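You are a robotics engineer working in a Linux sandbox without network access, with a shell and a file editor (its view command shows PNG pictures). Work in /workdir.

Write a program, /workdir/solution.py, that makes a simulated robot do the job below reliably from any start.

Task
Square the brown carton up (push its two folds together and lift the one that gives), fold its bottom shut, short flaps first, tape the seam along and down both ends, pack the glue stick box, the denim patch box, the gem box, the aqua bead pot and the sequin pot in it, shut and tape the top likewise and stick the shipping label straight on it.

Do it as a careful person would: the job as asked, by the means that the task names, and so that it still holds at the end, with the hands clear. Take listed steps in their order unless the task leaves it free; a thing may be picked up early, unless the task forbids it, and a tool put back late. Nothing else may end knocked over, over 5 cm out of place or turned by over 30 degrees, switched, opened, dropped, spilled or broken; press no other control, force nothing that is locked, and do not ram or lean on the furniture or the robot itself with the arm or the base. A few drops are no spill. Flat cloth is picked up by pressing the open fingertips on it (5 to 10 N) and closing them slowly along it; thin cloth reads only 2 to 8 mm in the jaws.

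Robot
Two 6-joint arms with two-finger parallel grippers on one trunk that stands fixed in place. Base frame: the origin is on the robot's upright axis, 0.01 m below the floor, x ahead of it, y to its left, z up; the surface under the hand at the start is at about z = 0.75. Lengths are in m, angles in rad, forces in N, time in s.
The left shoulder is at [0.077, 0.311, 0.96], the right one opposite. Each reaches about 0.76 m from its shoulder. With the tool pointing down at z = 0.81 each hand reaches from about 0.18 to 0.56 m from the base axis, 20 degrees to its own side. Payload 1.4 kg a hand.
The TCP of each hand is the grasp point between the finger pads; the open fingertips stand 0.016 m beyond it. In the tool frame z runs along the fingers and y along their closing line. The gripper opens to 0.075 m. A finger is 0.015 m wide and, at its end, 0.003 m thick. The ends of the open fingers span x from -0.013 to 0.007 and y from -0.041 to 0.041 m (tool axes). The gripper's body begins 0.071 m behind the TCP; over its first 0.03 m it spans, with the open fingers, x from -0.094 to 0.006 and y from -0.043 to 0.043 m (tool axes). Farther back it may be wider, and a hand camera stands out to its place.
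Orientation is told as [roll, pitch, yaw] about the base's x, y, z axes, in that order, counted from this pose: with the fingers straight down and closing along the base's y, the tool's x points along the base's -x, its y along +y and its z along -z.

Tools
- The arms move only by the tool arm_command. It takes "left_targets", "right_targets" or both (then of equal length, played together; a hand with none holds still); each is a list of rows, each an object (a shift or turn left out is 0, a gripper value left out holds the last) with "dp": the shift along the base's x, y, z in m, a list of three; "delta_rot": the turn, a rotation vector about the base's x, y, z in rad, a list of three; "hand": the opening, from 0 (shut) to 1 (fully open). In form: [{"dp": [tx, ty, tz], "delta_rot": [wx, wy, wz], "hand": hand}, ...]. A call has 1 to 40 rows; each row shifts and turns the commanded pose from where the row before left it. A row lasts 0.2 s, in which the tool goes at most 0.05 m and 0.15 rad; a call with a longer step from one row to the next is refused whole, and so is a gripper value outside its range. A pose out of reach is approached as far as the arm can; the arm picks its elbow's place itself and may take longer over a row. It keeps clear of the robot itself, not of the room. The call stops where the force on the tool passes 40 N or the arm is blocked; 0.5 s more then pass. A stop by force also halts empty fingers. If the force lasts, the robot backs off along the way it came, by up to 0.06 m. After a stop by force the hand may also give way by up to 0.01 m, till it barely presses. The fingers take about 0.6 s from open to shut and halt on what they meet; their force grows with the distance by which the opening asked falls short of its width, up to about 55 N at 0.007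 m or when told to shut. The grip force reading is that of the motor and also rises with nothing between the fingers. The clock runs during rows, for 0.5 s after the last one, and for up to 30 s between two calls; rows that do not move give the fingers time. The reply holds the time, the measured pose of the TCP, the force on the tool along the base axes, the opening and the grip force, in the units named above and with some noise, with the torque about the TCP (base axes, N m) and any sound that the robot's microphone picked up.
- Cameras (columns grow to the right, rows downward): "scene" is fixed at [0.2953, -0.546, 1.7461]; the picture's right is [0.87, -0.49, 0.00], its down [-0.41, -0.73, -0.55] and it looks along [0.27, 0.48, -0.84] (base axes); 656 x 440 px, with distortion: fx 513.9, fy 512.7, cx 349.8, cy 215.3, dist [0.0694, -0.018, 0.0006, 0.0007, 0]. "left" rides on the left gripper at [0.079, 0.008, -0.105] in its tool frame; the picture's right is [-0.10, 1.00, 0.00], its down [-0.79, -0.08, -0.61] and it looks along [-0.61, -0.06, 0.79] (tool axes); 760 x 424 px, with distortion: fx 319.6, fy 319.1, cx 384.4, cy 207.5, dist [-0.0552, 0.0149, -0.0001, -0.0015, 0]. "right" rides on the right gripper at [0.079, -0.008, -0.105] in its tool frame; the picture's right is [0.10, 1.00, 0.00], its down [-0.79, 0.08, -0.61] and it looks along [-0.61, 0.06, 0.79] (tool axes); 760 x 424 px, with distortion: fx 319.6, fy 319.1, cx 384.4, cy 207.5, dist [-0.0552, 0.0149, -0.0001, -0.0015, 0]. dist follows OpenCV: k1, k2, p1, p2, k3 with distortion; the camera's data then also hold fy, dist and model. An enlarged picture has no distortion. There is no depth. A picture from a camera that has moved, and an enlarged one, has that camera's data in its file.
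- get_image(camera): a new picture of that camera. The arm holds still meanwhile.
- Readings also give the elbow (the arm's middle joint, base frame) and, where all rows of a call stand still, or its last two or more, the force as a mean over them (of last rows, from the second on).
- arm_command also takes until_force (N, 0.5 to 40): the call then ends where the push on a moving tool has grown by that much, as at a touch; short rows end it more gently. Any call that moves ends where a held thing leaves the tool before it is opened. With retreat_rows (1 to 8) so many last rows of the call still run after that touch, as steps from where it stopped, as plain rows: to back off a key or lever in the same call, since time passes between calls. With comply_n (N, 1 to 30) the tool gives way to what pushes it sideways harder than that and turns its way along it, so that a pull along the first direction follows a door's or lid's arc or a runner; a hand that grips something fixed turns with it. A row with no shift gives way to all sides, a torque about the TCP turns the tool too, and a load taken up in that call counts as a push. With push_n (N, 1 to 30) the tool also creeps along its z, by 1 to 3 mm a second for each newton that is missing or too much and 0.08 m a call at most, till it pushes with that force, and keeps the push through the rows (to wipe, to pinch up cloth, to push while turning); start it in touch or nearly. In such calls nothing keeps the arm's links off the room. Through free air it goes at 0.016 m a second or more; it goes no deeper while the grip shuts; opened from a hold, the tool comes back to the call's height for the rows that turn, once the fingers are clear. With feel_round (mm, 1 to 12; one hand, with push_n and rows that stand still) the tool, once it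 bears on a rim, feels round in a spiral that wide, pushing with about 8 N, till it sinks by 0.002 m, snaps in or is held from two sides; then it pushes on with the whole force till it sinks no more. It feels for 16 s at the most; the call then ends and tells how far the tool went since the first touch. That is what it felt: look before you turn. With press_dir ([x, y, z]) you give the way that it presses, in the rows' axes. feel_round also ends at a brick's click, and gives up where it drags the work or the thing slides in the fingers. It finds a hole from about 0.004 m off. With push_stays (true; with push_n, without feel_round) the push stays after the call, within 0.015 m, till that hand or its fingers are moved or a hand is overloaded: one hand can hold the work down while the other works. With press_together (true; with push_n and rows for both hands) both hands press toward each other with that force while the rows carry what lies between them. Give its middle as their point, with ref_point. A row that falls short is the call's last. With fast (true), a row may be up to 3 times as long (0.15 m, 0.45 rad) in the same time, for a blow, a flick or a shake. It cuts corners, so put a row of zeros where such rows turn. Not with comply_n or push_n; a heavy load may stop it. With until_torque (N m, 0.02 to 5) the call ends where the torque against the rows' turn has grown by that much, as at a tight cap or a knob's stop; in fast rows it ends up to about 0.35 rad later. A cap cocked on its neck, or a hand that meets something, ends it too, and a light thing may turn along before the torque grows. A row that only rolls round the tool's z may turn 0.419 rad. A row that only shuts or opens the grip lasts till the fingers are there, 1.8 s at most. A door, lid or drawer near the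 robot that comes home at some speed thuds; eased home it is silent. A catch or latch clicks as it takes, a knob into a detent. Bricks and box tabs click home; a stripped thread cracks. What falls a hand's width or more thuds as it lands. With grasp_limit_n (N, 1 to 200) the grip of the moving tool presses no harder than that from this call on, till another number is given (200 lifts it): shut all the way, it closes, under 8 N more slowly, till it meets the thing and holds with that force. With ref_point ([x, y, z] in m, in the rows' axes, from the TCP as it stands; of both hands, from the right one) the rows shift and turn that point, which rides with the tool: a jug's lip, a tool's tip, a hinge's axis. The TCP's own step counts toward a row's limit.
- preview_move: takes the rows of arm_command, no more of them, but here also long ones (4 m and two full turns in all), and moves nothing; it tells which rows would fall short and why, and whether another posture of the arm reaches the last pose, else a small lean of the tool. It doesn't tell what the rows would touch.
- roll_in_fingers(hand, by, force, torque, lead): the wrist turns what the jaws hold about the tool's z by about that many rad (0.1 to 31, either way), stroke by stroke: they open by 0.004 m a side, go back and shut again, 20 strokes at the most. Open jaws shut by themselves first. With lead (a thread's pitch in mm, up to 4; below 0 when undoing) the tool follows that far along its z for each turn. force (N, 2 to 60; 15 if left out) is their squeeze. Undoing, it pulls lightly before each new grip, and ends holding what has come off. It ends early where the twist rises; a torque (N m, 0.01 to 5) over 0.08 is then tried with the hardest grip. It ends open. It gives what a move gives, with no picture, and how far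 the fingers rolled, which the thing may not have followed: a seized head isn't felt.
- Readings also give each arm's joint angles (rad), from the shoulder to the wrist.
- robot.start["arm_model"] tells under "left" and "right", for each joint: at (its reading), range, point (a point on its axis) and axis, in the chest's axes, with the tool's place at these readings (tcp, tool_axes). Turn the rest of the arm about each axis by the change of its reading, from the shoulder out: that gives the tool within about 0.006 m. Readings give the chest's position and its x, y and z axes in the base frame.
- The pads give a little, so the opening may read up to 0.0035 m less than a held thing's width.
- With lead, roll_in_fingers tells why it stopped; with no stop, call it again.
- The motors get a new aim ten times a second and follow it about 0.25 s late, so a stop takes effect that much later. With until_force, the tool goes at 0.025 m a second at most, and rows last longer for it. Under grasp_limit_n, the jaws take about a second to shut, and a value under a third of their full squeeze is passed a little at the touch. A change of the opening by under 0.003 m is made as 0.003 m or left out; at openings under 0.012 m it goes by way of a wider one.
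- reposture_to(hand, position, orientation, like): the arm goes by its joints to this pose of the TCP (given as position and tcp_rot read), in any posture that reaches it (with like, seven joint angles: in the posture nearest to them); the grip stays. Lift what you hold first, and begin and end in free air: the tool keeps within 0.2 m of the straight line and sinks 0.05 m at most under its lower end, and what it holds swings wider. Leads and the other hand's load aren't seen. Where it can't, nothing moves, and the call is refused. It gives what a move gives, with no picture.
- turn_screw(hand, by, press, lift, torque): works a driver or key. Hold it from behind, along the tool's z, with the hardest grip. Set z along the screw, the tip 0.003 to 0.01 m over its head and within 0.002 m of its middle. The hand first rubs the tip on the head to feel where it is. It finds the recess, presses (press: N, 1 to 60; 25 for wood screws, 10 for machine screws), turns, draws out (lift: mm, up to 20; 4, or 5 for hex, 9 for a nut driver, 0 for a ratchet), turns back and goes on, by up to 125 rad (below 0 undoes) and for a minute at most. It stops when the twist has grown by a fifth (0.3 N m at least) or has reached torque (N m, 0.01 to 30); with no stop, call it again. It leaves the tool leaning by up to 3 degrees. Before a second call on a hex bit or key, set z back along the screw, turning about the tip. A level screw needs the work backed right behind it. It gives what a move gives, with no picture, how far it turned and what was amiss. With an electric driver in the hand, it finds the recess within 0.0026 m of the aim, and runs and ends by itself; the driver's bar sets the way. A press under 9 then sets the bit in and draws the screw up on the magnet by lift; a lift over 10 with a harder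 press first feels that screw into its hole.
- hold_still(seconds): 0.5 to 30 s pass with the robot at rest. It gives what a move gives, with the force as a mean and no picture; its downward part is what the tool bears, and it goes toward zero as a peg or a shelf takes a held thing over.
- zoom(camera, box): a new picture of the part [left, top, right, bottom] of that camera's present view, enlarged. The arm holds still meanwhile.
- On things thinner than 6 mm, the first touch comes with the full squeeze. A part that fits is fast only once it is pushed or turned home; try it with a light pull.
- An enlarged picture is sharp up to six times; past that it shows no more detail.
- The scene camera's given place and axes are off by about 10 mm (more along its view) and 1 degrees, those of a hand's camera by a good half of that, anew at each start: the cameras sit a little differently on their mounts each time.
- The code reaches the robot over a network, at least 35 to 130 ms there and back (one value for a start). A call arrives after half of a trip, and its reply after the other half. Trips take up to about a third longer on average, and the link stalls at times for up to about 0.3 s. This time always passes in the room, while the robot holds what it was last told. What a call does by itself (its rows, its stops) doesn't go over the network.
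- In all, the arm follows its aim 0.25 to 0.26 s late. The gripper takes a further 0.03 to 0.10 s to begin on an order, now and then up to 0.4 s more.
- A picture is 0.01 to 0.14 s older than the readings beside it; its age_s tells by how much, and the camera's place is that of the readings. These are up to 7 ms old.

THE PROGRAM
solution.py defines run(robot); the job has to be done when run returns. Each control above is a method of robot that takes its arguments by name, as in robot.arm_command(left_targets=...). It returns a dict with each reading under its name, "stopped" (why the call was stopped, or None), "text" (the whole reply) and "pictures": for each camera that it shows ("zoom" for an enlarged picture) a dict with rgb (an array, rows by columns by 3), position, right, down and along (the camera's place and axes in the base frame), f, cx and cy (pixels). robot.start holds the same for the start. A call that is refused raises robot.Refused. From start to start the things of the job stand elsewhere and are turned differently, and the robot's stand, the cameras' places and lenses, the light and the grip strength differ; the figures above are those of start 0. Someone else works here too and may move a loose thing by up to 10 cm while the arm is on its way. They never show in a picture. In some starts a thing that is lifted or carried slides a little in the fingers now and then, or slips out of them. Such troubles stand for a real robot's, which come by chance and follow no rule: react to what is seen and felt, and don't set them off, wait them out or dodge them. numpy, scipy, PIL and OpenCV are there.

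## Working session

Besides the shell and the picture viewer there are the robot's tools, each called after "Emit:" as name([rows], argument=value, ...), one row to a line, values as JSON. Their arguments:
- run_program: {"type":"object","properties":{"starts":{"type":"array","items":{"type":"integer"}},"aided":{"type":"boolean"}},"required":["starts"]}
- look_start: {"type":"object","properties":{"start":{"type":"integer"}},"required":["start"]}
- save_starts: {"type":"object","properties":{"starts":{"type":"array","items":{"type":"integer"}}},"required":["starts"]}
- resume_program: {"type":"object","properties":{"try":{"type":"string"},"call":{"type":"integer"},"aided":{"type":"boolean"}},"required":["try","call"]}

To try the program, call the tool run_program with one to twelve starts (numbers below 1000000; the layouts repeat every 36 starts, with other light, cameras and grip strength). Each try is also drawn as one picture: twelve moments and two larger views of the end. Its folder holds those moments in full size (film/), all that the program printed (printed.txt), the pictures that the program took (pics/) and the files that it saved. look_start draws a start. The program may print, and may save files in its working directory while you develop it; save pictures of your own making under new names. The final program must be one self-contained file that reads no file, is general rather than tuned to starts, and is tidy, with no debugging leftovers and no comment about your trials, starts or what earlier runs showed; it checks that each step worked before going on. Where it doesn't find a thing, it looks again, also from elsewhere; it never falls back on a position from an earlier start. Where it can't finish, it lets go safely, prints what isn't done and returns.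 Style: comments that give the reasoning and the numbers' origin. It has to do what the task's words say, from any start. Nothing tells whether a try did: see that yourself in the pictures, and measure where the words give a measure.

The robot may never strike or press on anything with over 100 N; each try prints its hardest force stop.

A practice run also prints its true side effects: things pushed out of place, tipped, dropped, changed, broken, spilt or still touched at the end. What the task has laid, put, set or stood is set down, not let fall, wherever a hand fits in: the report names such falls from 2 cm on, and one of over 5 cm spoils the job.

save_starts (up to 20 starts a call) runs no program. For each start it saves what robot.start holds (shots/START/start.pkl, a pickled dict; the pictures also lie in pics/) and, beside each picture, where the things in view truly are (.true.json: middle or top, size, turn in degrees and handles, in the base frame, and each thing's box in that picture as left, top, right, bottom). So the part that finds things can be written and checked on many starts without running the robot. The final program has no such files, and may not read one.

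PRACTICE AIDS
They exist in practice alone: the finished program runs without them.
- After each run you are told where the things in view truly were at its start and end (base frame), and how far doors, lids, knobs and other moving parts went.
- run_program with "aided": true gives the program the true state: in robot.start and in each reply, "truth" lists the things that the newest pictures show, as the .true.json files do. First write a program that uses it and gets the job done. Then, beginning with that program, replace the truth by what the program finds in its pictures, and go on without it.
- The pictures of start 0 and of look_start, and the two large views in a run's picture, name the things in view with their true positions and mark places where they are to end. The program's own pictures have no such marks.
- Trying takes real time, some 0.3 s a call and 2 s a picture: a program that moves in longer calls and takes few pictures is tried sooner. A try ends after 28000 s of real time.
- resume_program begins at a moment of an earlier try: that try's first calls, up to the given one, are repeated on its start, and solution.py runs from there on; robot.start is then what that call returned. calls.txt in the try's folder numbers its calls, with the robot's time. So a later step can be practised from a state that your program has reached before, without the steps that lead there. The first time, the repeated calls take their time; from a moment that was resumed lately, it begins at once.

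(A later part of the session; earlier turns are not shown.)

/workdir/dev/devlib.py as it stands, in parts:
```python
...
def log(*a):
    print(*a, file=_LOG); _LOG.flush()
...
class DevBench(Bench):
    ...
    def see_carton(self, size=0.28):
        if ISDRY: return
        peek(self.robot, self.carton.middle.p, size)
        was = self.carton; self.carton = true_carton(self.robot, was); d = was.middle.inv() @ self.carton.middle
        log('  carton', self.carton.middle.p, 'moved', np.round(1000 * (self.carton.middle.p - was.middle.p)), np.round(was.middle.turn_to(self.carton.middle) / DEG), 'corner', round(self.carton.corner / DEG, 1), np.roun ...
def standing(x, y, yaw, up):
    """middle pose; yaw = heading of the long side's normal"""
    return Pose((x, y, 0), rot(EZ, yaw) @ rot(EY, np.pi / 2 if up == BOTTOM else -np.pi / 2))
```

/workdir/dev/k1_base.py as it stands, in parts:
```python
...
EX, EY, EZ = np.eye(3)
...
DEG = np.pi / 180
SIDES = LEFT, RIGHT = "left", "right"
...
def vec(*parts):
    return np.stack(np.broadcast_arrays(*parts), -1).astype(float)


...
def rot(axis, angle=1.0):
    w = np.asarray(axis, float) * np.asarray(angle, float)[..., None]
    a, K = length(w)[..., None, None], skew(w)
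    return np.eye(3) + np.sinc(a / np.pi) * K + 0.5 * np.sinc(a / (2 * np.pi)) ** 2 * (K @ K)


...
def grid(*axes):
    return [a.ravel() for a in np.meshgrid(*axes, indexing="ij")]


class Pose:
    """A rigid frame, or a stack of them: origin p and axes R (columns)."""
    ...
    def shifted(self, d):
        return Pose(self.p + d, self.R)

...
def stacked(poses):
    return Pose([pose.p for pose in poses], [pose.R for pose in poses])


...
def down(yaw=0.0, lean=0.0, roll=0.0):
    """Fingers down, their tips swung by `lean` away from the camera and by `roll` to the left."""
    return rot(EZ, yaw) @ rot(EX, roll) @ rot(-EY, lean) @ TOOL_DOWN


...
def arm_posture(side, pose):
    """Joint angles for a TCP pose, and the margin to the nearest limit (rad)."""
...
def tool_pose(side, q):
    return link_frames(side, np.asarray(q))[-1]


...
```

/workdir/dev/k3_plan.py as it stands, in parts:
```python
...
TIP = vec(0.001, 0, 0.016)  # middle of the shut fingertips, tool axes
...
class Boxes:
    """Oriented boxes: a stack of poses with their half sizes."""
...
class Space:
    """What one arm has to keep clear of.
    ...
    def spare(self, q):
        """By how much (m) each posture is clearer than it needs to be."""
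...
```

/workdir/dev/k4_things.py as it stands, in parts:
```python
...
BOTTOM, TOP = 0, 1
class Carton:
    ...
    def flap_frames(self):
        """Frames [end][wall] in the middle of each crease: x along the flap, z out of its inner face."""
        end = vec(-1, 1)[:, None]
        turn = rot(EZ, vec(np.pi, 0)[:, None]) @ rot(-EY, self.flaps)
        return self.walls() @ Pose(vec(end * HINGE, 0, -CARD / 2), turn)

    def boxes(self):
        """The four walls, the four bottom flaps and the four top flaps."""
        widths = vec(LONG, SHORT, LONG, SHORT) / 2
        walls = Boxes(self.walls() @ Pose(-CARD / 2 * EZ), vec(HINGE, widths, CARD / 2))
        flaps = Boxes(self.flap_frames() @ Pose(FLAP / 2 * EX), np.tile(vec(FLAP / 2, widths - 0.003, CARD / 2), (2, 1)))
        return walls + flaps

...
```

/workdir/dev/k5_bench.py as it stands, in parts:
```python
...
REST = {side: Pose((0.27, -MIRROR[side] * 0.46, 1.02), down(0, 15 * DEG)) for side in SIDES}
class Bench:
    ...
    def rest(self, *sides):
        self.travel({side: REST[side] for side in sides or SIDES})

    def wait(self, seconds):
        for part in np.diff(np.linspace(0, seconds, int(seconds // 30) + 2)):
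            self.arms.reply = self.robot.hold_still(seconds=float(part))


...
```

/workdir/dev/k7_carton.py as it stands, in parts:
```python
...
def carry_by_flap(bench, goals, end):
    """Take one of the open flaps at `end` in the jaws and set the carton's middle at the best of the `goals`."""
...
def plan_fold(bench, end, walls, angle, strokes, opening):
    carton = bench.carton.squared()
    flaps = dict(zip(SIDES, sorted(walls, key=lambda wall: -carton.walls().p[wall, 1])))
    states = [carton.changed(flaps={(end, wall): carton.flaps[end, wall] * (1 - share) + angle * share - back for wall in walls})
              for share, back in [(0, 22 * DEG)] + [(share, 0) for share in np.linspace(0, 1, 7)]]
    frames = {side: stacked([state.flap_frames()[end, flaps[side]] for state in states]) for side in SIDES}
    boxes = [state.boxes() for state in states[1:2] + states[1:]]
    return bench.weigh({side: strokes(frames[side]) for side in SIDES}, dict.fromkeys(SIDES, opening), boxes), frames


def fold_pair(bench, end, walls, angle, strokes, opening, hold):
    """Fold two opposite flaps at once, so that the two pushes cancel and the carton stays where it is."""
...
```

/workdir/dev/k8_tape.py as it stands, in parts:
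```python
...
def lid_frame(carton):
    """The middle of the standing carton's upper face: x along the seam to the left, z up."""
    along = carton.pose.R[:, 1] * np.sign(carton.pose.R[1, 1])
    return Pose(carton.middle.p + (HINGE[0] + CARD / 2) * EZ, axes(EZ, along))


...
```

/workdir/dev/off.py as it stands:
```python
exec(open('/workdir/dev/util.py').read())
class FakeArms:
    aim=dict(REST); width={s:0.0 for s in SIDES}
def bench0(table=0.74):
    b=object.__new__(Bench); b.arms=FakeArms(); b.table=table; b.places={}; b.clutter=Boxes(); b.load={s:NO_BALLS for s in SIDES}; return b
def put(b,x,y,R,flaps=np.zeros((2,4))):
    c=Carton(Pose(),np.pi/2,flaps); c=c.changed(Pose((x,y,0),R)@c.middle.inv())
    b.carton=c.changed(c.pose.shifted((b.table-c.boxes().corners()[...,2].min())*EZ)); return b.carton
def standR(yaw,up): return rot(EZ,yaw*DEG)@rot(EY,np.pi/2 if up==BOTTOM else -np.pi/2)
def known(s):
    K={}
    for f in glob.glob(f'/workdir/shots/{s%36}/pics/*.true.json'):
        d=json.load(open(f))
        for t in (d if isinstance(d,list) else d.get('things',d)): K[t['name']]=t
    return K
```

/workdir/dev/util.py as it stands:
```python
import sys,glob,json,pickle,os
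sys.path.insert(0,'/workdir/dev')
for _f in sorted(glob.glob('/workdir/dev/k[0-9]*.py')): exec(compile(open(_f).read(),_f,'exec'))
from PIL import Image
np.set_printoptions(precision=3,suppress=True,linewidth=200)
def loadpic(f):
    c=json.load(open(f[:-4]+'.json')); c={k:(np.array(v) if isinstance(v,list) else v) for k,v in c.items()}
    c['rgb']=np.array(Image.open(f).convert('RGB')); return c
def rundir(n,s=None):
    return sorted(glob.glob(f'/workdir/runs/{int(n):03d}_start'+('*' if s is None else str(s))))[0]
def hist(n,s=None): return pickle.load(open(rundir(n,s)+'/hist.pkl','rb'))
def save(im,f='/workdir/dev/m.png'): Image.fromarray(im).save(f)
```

```bash
cd /workdir && cat > dev/t1.py <<'E'
exec(open('/workdir/dev/off.py').read())
b=bench0(); fl=[[np.pi/2]*4,[0]*4]
print('short flaps of the top, one tip to 122 / long to 92')
for x,y in ((0.38,0.0),(0.38,-0.06),(0.42,0.02),(0.42,-0.04),(0.46,-0.03),(0.36,0.05)):
    row=[]
    for yaw in (0,15,30,40,50,60):
        put(b,x,y,standR(yaw,TOP),fl)
        row.append('%4.1f/%4.1f'%(plan_fold(b,TOP,(1,3),122*DEG,one_tip_strokes,0)[0][0],plan_fold(b,TOP,(0,2),92*DEG,one_tip_strokes,0)[0][0]))
    print(x,y,row,flush=True)
for splay in (0,20):
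 for x,y,yaw in ((0.42,-0.03,40),(0.38,0.03,0),(0.38,0.03,40)):
    c=put(b,x,y,standR(yaw,TOP),[[np.pi/2]*4,[-splay*DEG]*4]); lid=lid_frame(c); floor=lid.shifted(-0.0973*EZ)
    print('carton',x,y,yaw,'splay',splay,' best spare mm(lean)')
    sp=Space(LEFT,Boxes(),c.boxes()[np.r_[0:4,8:12]],opening=0.058)
    for sy in (0.04,0.033,-0.033,-0.04):
        row=[]
        for sx in (-0.08,-0.06,-0.04,-0.02,0,0.02,0.04,0.06,0.08):
            yw,lean,roll=grid((0,np.pi),np.arange(-40,51,5)*DEG,np.arange(-10,11,5)*DEG)
            G=floor@Pose((sx,sy,0.008),down(yw,lean,roll))@Pose(-TIP); q,m=arm_posture(LEFT,G)
            s=np.where(m>0.12,sp.spare(q),-1); i=s.argmax()
            row.append(f"{s[i]*1000:4.0f}({lean[i]/DEG:3.0f}{'+' if yw[i]==0 else '-'})" if s[i]>-1 else '    -     ')
        print(f'{sy:6}',' '.join(row))
E
time python3 dev/t1.py
```

```text
short flaps of the top, one tip to 122 / long to 92
0.38 0.0 [' 0.3/ 0.8', ' 0.3/ 0.6', ' 0.4/ 0.4', ' 0.5/ 0.4', ' 0.5/ 0.3', ' 0.7/ 0.2']
0.38 -0.06 [' 0.3/ 0.9', ' 0.3/ 0.7', ' 0.5/ 0.5', ' 0.5/ 0.3', ' 0.7/ 0.3', ' 0.9/ 0.2']
0.42 0.02 [' 0.3/ 1.4', ' 0.3/ 0.7', ' 0.4/ 0.5', ' 0.5/ 0.4', ' 0.8/ 0.3', ' 3.0/ 0.3']
0.42 -0.04 [' 0.3/ 0.9', ' 0.3/ 0.7', ' 0.5/ 0.7', ' 0.5/ 0.4', ' 0.7/ 0.3', ' 1.3/ 0.2']
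0.46 -0.03 [' 0.3/ 2.3', ' 0.4/ 4.1', ' 0.5/ 0.6', ' 0.5/ 0.4', ' 2.1/ 0.3', ' 3.0/ 0.3']
0.36 0.05 [' 0.3/ 0.7', ' 0.3/ 0.6', ' 0.4/ 0.4', ' 0.5/ 0.4', ' 0.7/ 0.3', ' 0.7/ 0.2']
carton 0.42 -0.03 40 splay 0  best spare mm(lean)
  0.04    1( 40-)    0( 30-)   -4( 20-)  -15( 15-)  -16( 35-)  -15( 35-)   -6( 25-)   -6( 15-)   -8(  5-)
 0.033    5( 40-)    0( 30-)   -4( 20-)  -15( 15-)  -16( 35-)  -15( 35-)   -6( 25-)   -6( 15-)   -8(  5-)
-0.033    5( 40-)    0( 30-)   -4( 20-)  -15( 15-)  -16( 35-)  -15( 35-)   -6( 25-)   -6( 15-)   -8(  5-)
 -0.04    1( 40-)    0( 30-)   -4( 20-)  -15( 15-)  -16( 35-)  -15( 35-)   -6( 25-)   -6( 15-)   -8(  5-)
carton 0.38 0.03 0 splay 0  best spare mm(lean)
  0.04   -0( 45-)   -3( 30-)   -5( 20-)   -8( 10-)  -13(  5-)  -15( 35-)   -7( 25-)   -8( 15-)   -9(  5-)
 0.033    1( 45-)    0( 30-)   -4( 20-)   -7( 10-)  -13(  5-)  -15( 35-)   -6( 25-)   -6( 15-)   -8(  5-)
-0.033   -4( 35-)   -2( 25-)   -4( 15-)   -7( 10-)  -13(  5-)  -15( 35-)   -9( 25-)  -10( 15-)  -13( 10-)
 -0.04   -9( 35-)   -7( 25-)   -8( 20-)  -13( 10-)  -16( 35-)  -17( 25-)  -14( 25-)  -13(-40+)  -13(-20+)
carton 0.38 0.03 40 splay 0  best spare mm(lean)
  0.04    1( 40-)    0( 30-)   -4( 20-)  -15( 15-)  -16( 35-)  -15( 35-)   -6( 25-)   -6( 15-)   -8(  5-)
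 0.033    5( 40-)    0( 30-)   -4( 20-)  -15( 15-)  -16( 35-)  -15( 35-)   -6( 25-)   -6( 15-)   -8(  5-)
-0.033    5( 40-)    0( 30-)   -4( 20-)  -15( 15-)  -16( 35-)  -15( 35-)   -6( 25-)   -6( 15-)   -8(  5-)
 -0.04    1( 40-)    0( 30-)   -4( 20-)  -15( 15-)  -16( 35-)  -15( 35-)   -6( 25-)   -6( 15-)   -8(  5-)
carton 0.42 -0.03 40 splay 20  best spare mm(lean)
  0.04    1( 40-)    0( 30-)    1( 15-)    0( 10-)   -1(  5-)   -4(  0-)   -5( 30-)   -6( 20-)   -9( 15-)
 0.033    8( 40-)    1( 25-)    1( 15-)    6( 10-)    1(  5-)   -4(  0-)   -5( 30-)   -6( 20-)   -8( 15-)
-0.033    8( 40-)    1( 25-)    1( 15-)    6( 10-)    1(  5-)   -4(  0-)   -5( 30-)   -6( 20-)   -8( 15-)
 -0.04    1( 40-)    0( 30-)    1( 15-)    0( 10-)   -1(  5-)   -4(  0-)   -5( 30-)   -6( 20-)   -9( 15-)
carton 0.38 0.03 0 splay 20  best spare mm(lean)
  0.04    1( 40-)    0( 30-)    1( 15-)    0( 10-)   -1(  5-)   -4( -5-)   -5( 30-)   -6( 20-)   -8(-20-)
 0.033    8( 40-)    1( 25-)    1( 15-)    6( 10-)    4(  0-)    3( -5-)    2(-10-)    0(-15-)   -4(-25-)
-0.033    8( 40-)    1( 25-)    1( 15-)    6( 10-)    5(  0-)    3( -5-)    2(-10-)    0(-15-)   -5(-20-)
 -0.04    1( 40-)    0( 30-)    1( 15-)    0( 10-)   -1(  5-)   -4( -5-)   -5(-10-)   -6( 20-)   -9( 15-)
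carton 0.38 0.03 40 splay 20  best spare mm(lean)
  0.04    1( 40-)    0( 30-)    1( 15-)    0( 10-)   -1(  5-)   -4(  0-)   -5( 30-)   -6( 20-)   -8(-20-)
 0.033    8( 40-)    1( 25-)    1( 15-)    6( 10-)    1(  5-)   -4(  0-)   -5( 30-)   -6(-15-)   -5(-20-)
-0.033    8( 40-)    1( 25-)    1( 15-)    6( 10-)    1(  5-)   -4(  0-)   -5( 30-)   -5(-15-)   -5(-20-)
 -0.04    1( 40-)    0( 30-)    1( 15-)    0( 10-)   -1(  5-)   -4(  0-)   -5( 30-)   -6( 20-)   -8(-20-)
real	0m20.064s
user	0m19.504s
sys	0m0.389s
```

```bash
cd /workdir && python3 - <<'E'
s=open('dev/k7_carton.py').read()
s=s.replace("for share, back in [(0, 22 * DEG)] +","for share, back in [(0, 22 * DEG * np.sign(angle))] +")
s=s.replace("frames = {side: stacked([state.flap_frames()[end, flaps[side]] for state in states]) for side in SIDES}","pushed_face = Pose(R=rot(EX, np.pi * (angle < 0)))\n    frames = {side: stacked([state.flap_frames()[end, flaps[side]] for state in states]) @ pushed_face for side in SIDES}")
open('dev/k7_carton.py','w').write(s)
E
cat > dev/e8.py <<'E'
REST[RIGHT]=tool_pose(RIGHT,vec(-0.5,-0.6,2.2,1.25,np.pi/2,0))
def experiment(robot, A):
    b=DevBench(robot,A); log('>',REST[RIGHT].p)
    carry_by_flap(b,[(standing(0.42,-0.03,y*DEG,TOP),0) for y in (38,218)],TOP); b.see_carton(0.3)
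    fold_pair(b,TOP,(1,3),-25*DEG,one_tip_strokes,0,30); b.rest(); b.see_carton()
    fold_pair(b,TOP,(0,2),-25*DEG,one_tip_strokes,0,5); b.rest(); b.see_carton(); b.wait(10); b.see_carton()
E
dev/B tp.py,e8.py 28 048 300
```

```text
resume 048_start28 300
> [ 0.187 -0.369  0.988]
> carry the carton scores [0.06, 0.11, 40.0]
>     right margin 0.45 z[ 0.15  0.31 -0.94] cam[-0.47 -0.81 -0.34] -> z[ 0.26  0.22 -0.94] cam[-0.76 -0.56 -0.34]
> fold the flaps scores [1.48]
>     left margin 0.22 z[ 0.17  0.3  -0.94] cam[-0.47 -0.81 -0.34] -> z[ 0.17  0.3  -0.94] cam[-0.47 -0.81 -0.34]
>     right margin 1.16 z[ 0.64  0.13 -0.75] cam[-0.77  0.11 -0.63] -> z[ 0.64  0.13 -0.75] cam[-0.77  0.11 -0.63]
> fold the flaps scores [1.93]
>     right margin 0.24 z[ 0.17 -0.3  -0.94] cam[-0.47  0.81 -0.34] -> z[ 0.17 -0.3  -0.94] cam[-0.47  0.81 -0.34]
>     left margin 0.34 z[ 0.14 -0.45 -0.88] cam[-0.87  0.37 -0.32] -> z[ 0.14 -0.45 -0.88] cam[-0.87  0.37 -0.32]
dry calls 35 worst margin (np.float64(0.067), 20, 'left', array([0.349, 0.23 , 1.005]))
```

```bash
cd /workdir && ls dev && cat dev/e8.py && cat dev/B && cat dev/L && wc -l dev/k*.py
```

```text
B
L
build.py
devlib.py
dry.py
e1.py
e1_hook.py
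e2.py
e3.py
e4.py
e5.py
e6.py
e7.py
e8.py
e9.py
fiterr.py
fiterr2.py
g.py
k1_base.py
k2_arms.py
k3_plan.py
k4_things.py
k5_bench.py
k7_carton.py
k8_tape.py
m.png
mont.py
off.py
sfm.py
t1.py
tab.py
tp.py
util.py
REST[RIGHT]=tool_pose(RIGHT,vec(-0.5,-0.6,2.2,1.25,np.pi/2,0))
def experiment(robot, A):
    b=DevBench(robot,A); log('>',REST[RIGHT].p)
    carry_by_flap(b,[(standing(0.42,-0.03,y*DEG,TOP),0) for y in (38,218)],TOP); b.see_carton(0.3)
    fold_pair(b,TOP,(1,3),-25*DEG,one_tip_strokes,0,30); b.rest(); b.see_carton()
    fold_pair(b,TOP,(0,2),-25*DEG,one_tip_strokes,0,5); b.rest(); b.see_carton(); b.wait(10); b.see_carton()
#!/bin/bash
# B exp start   |  B exp start runnumber call
cd /workdir; python3 dev/build.py $1 $2 $3 $4 && python3 dev/dry.py $2
#!/bin/bash
# show logs of newest run(s) + montage of the last (or S=start)
cd /workdir; n=$(ls runs | tail -1 | cut -c1-3); for d in $(ls -d runs/${n}_start${S:-*}); do echo $d; cut -c1-${W:-330} $d/log.txt | grep -E "${G:-.}" | tail -${N:-60} | sed -E "s/ arm_ t=[0-9.]+//; s/ +/ /g; s/\[ /[/g"; done; python3 dev/mont.py $(basename $d) "${1:-}" ${2:-3} ${3:-520}
  211 dev/k1_base.py
  156 dev/k2_arms.py
  188 dev/k3_plan.py
   69 dev/k4_things.py
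   87 dev/k5_bench.py
  133 dev/k7_carton.py
   42 dev/k8_tape.py
  886 total
```

```bash
cd /workdir && cat dev/k1_base.py dev/k2_arms.py
```

```text
import itertools

import cv2
import numpy as np
from scipy import ndimage, sparse
from scipy.optimize import least_squares
from scipy.sparse.csgraph import connected_components
from scipy.spatial import cKDTree
from scipy.spatial.transform import Rotation

# ----------------------------------------------------------------------------
# Geometry helpers (they all take stacks of vectors and poses as well)
# ----------------------------------------------------------------------------
EX, EY, EZ = np.eye(3)
ZERO = np.zeros(3)
DEG = np.pi / 180
SIDES = LEFT, RIGHT = "left", "right"
OTHER = {LEFT: RIGHT, RIGHT: LEFT}
TOOL_DOWN = np.diag([-1.0, 1.0, -1.0])  # tool axes at roll = pitch = yaw = 0


class Failed(Exception):
    """A step did not work and could not be put right."""


def vec(*parts):
    return np.stack(np.broadcast_arrays(*parts), -1).astype(float)


def dot(a, b):
    return np.sum(np.multiply(a, b), -1)


def length(v):
    return np.sqrt(dot(v, v))


def unit(v):
    return np.asarray(v, float) / np.maximum(length(v), 1e-12)[..., None]


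def apply(matrix, v):
    return np.einsum("...ij,...j->...i", matrix, np.asarray(v, float))


def transposed(matrix):
    return np.swapaxes(matrix, -1, -2)


def skew(v):
    return np.cross(np.eye(3), np.asarray(v, float)[..., None, :])


def rot(axis, angle=1.0):
    w = np.asarray(axis, float) * np.asarray(angle, float)[..., None]
    a, K = length(w)[..., None, None], skew(w)
    return np.eye(3) + np.sinc(a / np.pi) * K + 0.5 * np.sinc(a / (2 * np.pi)) ** 2 * (K @ K)


def rotvec(matrix):
    return Rotation.from_matrix(matrix.reshape(-1, 3, 3)).as_rotvec().reshape(matrix.shape[:-1])


def wrap(angle, period=2 * np.pi):
    return (angle + period / 2) % period - period / 2


def grid(*axes):
    return [a.ravel() for a in np.meshgrid(*axes, indexing="ij")]


class Pose:
    """A rigid frame, or a stack of them: origin p and axes R (columns)."""

    def __init__(self, p=ZERO, R=np.eye(3)):
        p, R = np.asarray(p, float), np.asarray(R, float)
        self.shape = np.broadcast_shapes(p.shape[:-1], R.shape[:-2])
        self.p, self.R = np.broadcast_to(p, self.shape + (3,)), np.broadcast_to(R, self.shape + (3, 3))

    def __matmul__(self, other):
        if isinstance(other, Pose):
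            return Pose(self @ other.p, self.R @ other.R)
        return self.p + apply(self.R, other)

    def __getitem__(self, index):
        return Pose(self.p[index], self.R[index])

    def __len__(self):
        return self.shape[0]

    def inv(self):
        return Pose(-apply(transposed(self.R), self.p), transposed(self.R))

    def shifted(self, d):
        return Pose(self.p + d, self.R)

    def turned(self, w, about=None):
        about = self.p if about is None else np.asarray(about, float)
        return Pose(about + apply(rot(w), self.p - about), rot(w) @ self.R)

    def turn_to(self, other):
        return rotvec(other.R @ transposed(self.R))

    def toward(self, other, share):
        share = np.asarray(share, float)[..., None]
        return Pose(self.p + share * (other.p - self.p), rot(share * self.turn_to(other)) @ self.R)

    def gap(self, other):
        return vec(length(other.p - self.p), length(self.turn_to(other)))

    @property
    def yaw(self):
        return np.arctan2(self.R[..., 1, 0], self.R[..., 0, 0])


def stacked(poses):
    return Pose([pose.p for pose in poses], [pose.R for pose in poses])


def planar(x, y, z, yaw):
    return Pose(vec(x, y, z), rot(EZ, yaw))


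def axes(z, x):
    """Right-handed axes from their z and roughly their x. For a tool: the fingers and the camera's side."""
    z = unit(z)
    x = unit(x - z * dot(x, z)[..., None])
    return vec(x, np.cross(z, x), z)


def down(yaw=0.0, lean=0.0, roll=0.0):
    """Fingers down, their tips swung by `lean` away from the camera and by `roll` to the left."""
    return rot(EZ, yaw) @ rot(EX, roll) @ rot(-EY, lean) @ TOOL_DOWN


# ----------------------------------------------------------------------------
# Arm kinematics (lengths and ranges are those of robot.start["arm_model"])
# ----------------------------------------------------------------------------
ARM_ROOT = {LEFT: vec(0.06, 0.3, 0.96), RIGHT: vec(0.06, -0.3, 0.96)}
MIRROR = {LEFT: -1.0, RIGHT: 1.0}
SHOULDER_OUT, FOREARM_KINK = 0.02, 0.2402
LINKS = UPPER_ARM, FOREARM, WRIST_LINK = vec(0.264, 0.2522, 0.074)
WRIST_TO_TCP = vec(0.044, 0.0, 0.1663)  # tool axes, from where the last two joint axes cross
JOINT_LOW = vec(-2.583, -1.536, 0.035, -1.536, 0.035, -2.059)
JOINT_HIGH = vec(3.019, 2.059, 3.054, 1.536, 3.107, 2.059)


def arm_posture(side, pose):
    """Joint angles for a TCP pose, and the margin to the nearest limit (rad)."""
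    root, mirror = ARM_ROOT[side], MIRROR[side]
    wrist = pose @ -WRIST_TO_TCP - root
    out = unit(wrist * (1, 1, 0))
    fingers = pose.R[..., 2]
    pitch = np.arctan2(dot(fingers, out), fingers[..., 2]) % (2 * np.pi)
    sin, cos = np.sin(pitch)[..., None], np.cos(pitch)[..., None]
    normal = sin * EZ - cos * out
    swing = np.arcsin(np.clip(dot(fingers, np.cross(EZ, out)), -1, 1))
    roll = np.arctan2(-dot(pose.R[..., 1], normal), -dot(pose.R[..., 0], normal))
    span = wrist - WRIST_LINK * (sin * out + cos * EZ) - SHOULDER_OUT * out
    cos_bend = (dot(span, span) - UPPER_ARM**2 - FOREARM**2) / (2 * UPPER_ARM * FOREARM)
    bend = np.arccos(np.clip(cos_bend, -1, 1))
    upper = (np.arctan2(dot(span, out), span[..., 2])
             - np.arctan2(FOREARM * np.sin(bend), UPPER_ARM + FOREARM * np.cos(bend)))
    q = vec(mirror * np.arctan2(out[..., 1], out[..., 0]), upper, bend + FOREARM_KINK,
            pitch - upper - bend - FOREARM_KINK, np.pi / 2 - mirror * swing, -mirror * roll)
    # A nearly straight elbow counts as a limit too: there the arm can neither yield nor go on.
    stretch = bend - 0.2 - 3 * np.maximum(cos_bend - 1, 0)
    return q, np.minimum(np.minimum(q - JOINT_LOW, JOINT_HIGH - q).min(-1), stretch)


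def link_pitches(q):
    """How far upper arm, forearm and wrist link lean from the vertical."""
    return np.cumsum(q[..., 1:4], -1) - (0, FOREARM_KINK, 0)


def link_frames(side, q):
    """Frames at the starts of the three links (z along each), and the TCP's."""
    heading, pitches = rot(EZ, MIRROR[side] * q[..., 0]), link_pitches(q)
    frames, at = [], ARM_ROOT[side] + SHOULDER_OUT * heading[..., 0]
    for i, link in enumerate(LINKS):
        frames.append(Pose(at, heading @ rot(EY, pitches[..., i])))
        at = frames[-1] @ (link * EZ)
    R = frames[-1].R @ rot(EX, MIRROR[side] * (q[..., 4] - np.pi / 2)) @ rot(EZ, MIRROR[side] * q[..., 5])
    return frames + [Pose(at + apply(R, WRIST_TO_TCP), R)]


def tool_pose(side, q):
    return link_frames(side, np.asarray(q))[-1]


def jacobian(side, q):
    """TCP shift (rows 0-2) and turn (rows 3-5) per radian of each joint."""
    here, nudged = tool_pose(side, q), tool_pose(side, q + 1e-5 * np.eye(6))
    return np.hstack([nudged.p - here.p, here.turn_to(nudged)]).T / 1e-5


def margin(side, pose):
    return arm_posture(side, pose)[1]


def weight_torque(side, q):
    """What the arm's own weight does to each joint: about 8 N of hand, and 4, 7 and 11 N more up the arm."""
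    hand = tool_pose(side, q).R @ vec(-0.035, 0, -0.115)
    torque = jacobian(side, q).T @ np.r_[-8 * EZ, np.cross(hand, -8 * EZ)]
    torque[1:4] += np.cumsum((np.sin(link_pitches(q)) * (5.8, 2.75, 0.24))[::-1])[::-1]
    return torque


def read_pose(reply, side):
    turn = Rotation.from_euler("xyz", reply[side + "_tcp_rot"]).as_matrix()
    return Pose(reply[side + "_position"], turn @ TOOL_DOWN)


# ----------------------------------------------------------------------------
# Moving the arms
# ----------------------------------------------------------------------------
ROW_TIME, MAX_ROWS, FULL_OPENING = 0.2, 40, 0.075
ROW_LIMIT = vec(0.049, 0.147)
JOINT_STIFFNESS = vec(80, 80, 80, 10, 10, 10)  # N m per rad between command and reading
# Friction leaves each joint this far (rad) behind its command, and farther per N m that it bears.
JOINT_LAG = vec(0.008, 0.007, 0.006, 0.015, 0.013, 0.015)
LAG_PER_TORQUE = vec(0.002, 0.0022, 0.0026, 0.008, 0.012, 0.012)
# The links give behind their motors, unseen by the readings but seen by the hand cameras.
JOINT_FLEX = vec(0.05, 0.045, 0.02, 0.6, 0.7, 0.85) * DEG  # per N m
JOINT_PLAY = vec(0.14, 0.1, 0.12, 0.03, 0.09, 0.04) * DEG


def give(motor_torque):
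    return JOINT_FLEX * motor_torque + JOINT_PLAY * np.tanh(motor_torque / 0.05)


class Arms:
    """Absolute moves of the true hands on top of the robot's relative rows.

    `aim` is where a hand is wanted. What is `sent` differs from it, joint by joint, by the joint's
    zero offset, by the lag that friction causes in the direction that the joint is `going`, by the
    bend that makes the soft joint exert the wanted `push`, and by a `trim` from the readings.
    """

    def __init__(self, robot):
        self.robot, self.reply = robot, robot.start
        self.offset = {side: np.zeros(6) for side in SIDES}
        self.width = {side: self.opening(side) for side in SIDES}
        self.point = {side: TIP for side in SIDES}  # where the push acts, in tool axes
        self.burden = {side: (0.0, ZERO) for side in SIDES}  # weight held, and where it acts
        self.aim, self.sent, self.going, self.trim, self.push, self.wanted = {}, {}, {}, {}, {}, {}
        for side in SIDES:
            self.resync(side)

    def resync(self, side):
        """After a stop the robot takes the read pose as its command."""
        self.sent[side] = read_pose(self.reply, side)
        self.aim[side] = self.pose(side)
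        self.going[side], self.trim[side], self.push[side] = np.zeros((3, 6))
        self.wanted[side] = self.joints(side)

    def anchor(self, side):
        """After a row that fell short the robot's command is unknown; this sets it outright. For free air."""
        self.resync(side)
        try:
            self.reply = self.robot.reposture_to(hand=side, position=self.reply[side + "_position"],
                                                 orientation=self.reply[side + "_tcp_rot"],
                                                 like=self.reply[side + "_joint angles"])
        except self.robot.Refused:
            pass

    def joints(self, side):
        read = arm_posture(side, read_pose(self.reply, side))[0]
        torque = JOINT_STIFFNESS * (arm_posture(side, self.sent[side])[0] - read) - weight_torque(side, read)
        return read + self.offset[side] - give(torque)

    def pose(self, side):
        return tool_pose(side, self.joints(side))

    def force(self, side):
        return np.array(self.reply.get(side + "_mean force", self.reply[side + "_ft_force"]))

    def opening(self, side):
        return self.reply[side + "_gripper_width"]

    def _lead(self, side, goal, push):
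        q, room = arm_posture(side, goal)
        if room < -0.05 and room < margin(side, self.aim[side]) - 0.01:
            raise Failed(f"the {side} hand can't reach {np.round(goal.p, 3)}")
        weight, centre = self.burden[side]
        twist = np.cross(goal.R @ self.point[side], push[:3]) + np.cross(goal.R @ centre, weight * EZ)
        extra = jacobian(side, q).T @ (push + np.r_[weight * EZ, twist])
        torque = extra - weight_torque(side, q)
        q = q + extra / JOINT_STIFFNESS
        change = q - self.wanted[side]
        self.going[side] = np.clip(self.going[side] + change / 0.008, -1, 1)
        self.trim[side] = self.trim[side] * np.exp(-np.abs(change) / 0.2)
        self.aim[side], self.push[side], self.wanted[side] = goal, push, q
        lag = (JOINT_LAG + LAG_PER_TORQUE * np.abs(torque)) * self.going[side] + self.trim[side]
        q = q - self.offset[side] + lag + give(torque + lag * JOINT_STIFFNESS)
        return tool_pose(side, np.clip(q, JOINT_LOW + (0.005, 0.005, 0.3, 0.005, 0.005, 0.005), JOINT_HIGH - 0.005))

    def play(self, paths, widths=None, push=None, **options):
        """Run lists of poses, one per row. Returns why the robot stopped, or None.

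        `push` gives, per hand, the force (and torque) that it is to exert by the last row.
        """
        widths, push = widths or {}, push or {}
        paths = {**{side: [self.aim[side]] for side in {**widths, **push}}, **paths}
        count = max(map(len, paths.values()))
        self.width.update(widths)
        pushes = {}
        for side in paths:
            end = np.asarray(push.get(side, self.push[side]), float)
            pushes[side] = np.linspace(self.push[side], np.pad(end, (0, 6 - len(end))), count + 1)[1:]
        steps, last = [], dict(self.sent)
        for i in range(count):
            goal = {side: self._lead(side, path[min(i, len(path) - 1)], pushes[side][i])
                    for side, path in paths.items()}
            n = int(max((last[side].gap(goal[side]) / ROW_LIMIT).max() for side in paths)) + 1
            steps += [{side: last[side].toward(goal[side], (k + 1) / n) for side in paths} for k in range(n)]
            last = goal
        for first in range(0, len(steps), MAX_ROWS):
            targets = {side + "_targets": [] for side in paths}
            for step in steps[first:first + MAX_ROWS]:
                for side, goal in step.items():
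                    here = self.sent[side]
                    row = {"dp": (goal.p - here.p).tolist(), "delta_rot": here.turn_to(goal).tolist()}
                    if side in widths:
                        row["hand"] = float(np.clip(widths[side] / FULL_OPENING, 0, 1))
                    targets[side + "_targets"].append(row)
                    self.sent[side] = goal
            self.reply = self.robot.arm_command(**targets, **options)
            stopped = self.reply["stopped"] or ("out of reach" in self.reply["text"] and "out of reach")
            if stopped:
                for side in paths:
                    self.resync(side)
                return stopped
        return None

    def move(self, goals, widths=None, speed=0.18, **options):
        """Straight moves through one or more waypoints per hand, played together, easing out."""
        goals = {side: [g] if isinstance(g, Pose) and not g.shape else list(g) for side, g in goals.items()}
        count = max(map(len, goals.values()))
        points = {side: stacked([self.aim[side]] + g + g[-1:] * (count - len(g))) for side, g in goals.items()}
        step = (speed * ROW_TIME, min(0.13, 6 * speed * ROW_TIME))
        rows = np.max([(p[:-1].gap(p[1:]) / step).max(-1) for p in points.values()], 0)
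        marks = np.r_[0, np.cumsum(rows + 1e-6)]
        tail = min(0.7, 0.5 * marks[-1])
        cruise = marks[-1] - tail
        times = np.r_[np.linspace(0, cruise, int(cruise) + 2)[1:], cruise + 0.7 * tail, marks[-1]]
        share, leg = np.modf(np.minimum(np.interp(times, marks, np.arange(count + 1)), count - 1e-9))
        leg = leg.astype(int)
        return self.play({side: p[leg].toward(p[leg + 1], share) for side, p in points.items()}, widths, **options)

    def stay(self, widths=None, push=None, rows=5, **options):
        """Change openings or pushes without going anywhere."""
        sides = {**(widths or {}), **(push or {})}
        return self.play({side: [self.aim[side]] * rows for side in sides}, widths, push, **options)

    def settle(self, *sides, tolerance=0.002, tries=4):
        """Trim the commands until the hands are at their aims. For hands in free air."""
        for _ in range(tries):
            off = [side for side in sides if length(self.pose(side).p - self.aim[side].p) > tolerance]
            if not off:
                return
            for side in off:
                error = arm_posture(side, self.aim[side])[0] - self.joints(side)
                # A joint that is led the right way and still short needs more lead.
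                self.trim[side] = self.trim[side] + error * np.where(self.going[side] * error > 0, 0.8, 0.3)
                self.going[side] = np.clip(self.going[side] + error / 0.008, -1, 1)
            self.play({side: [self.aim[side]] * 2 for side in off})
```

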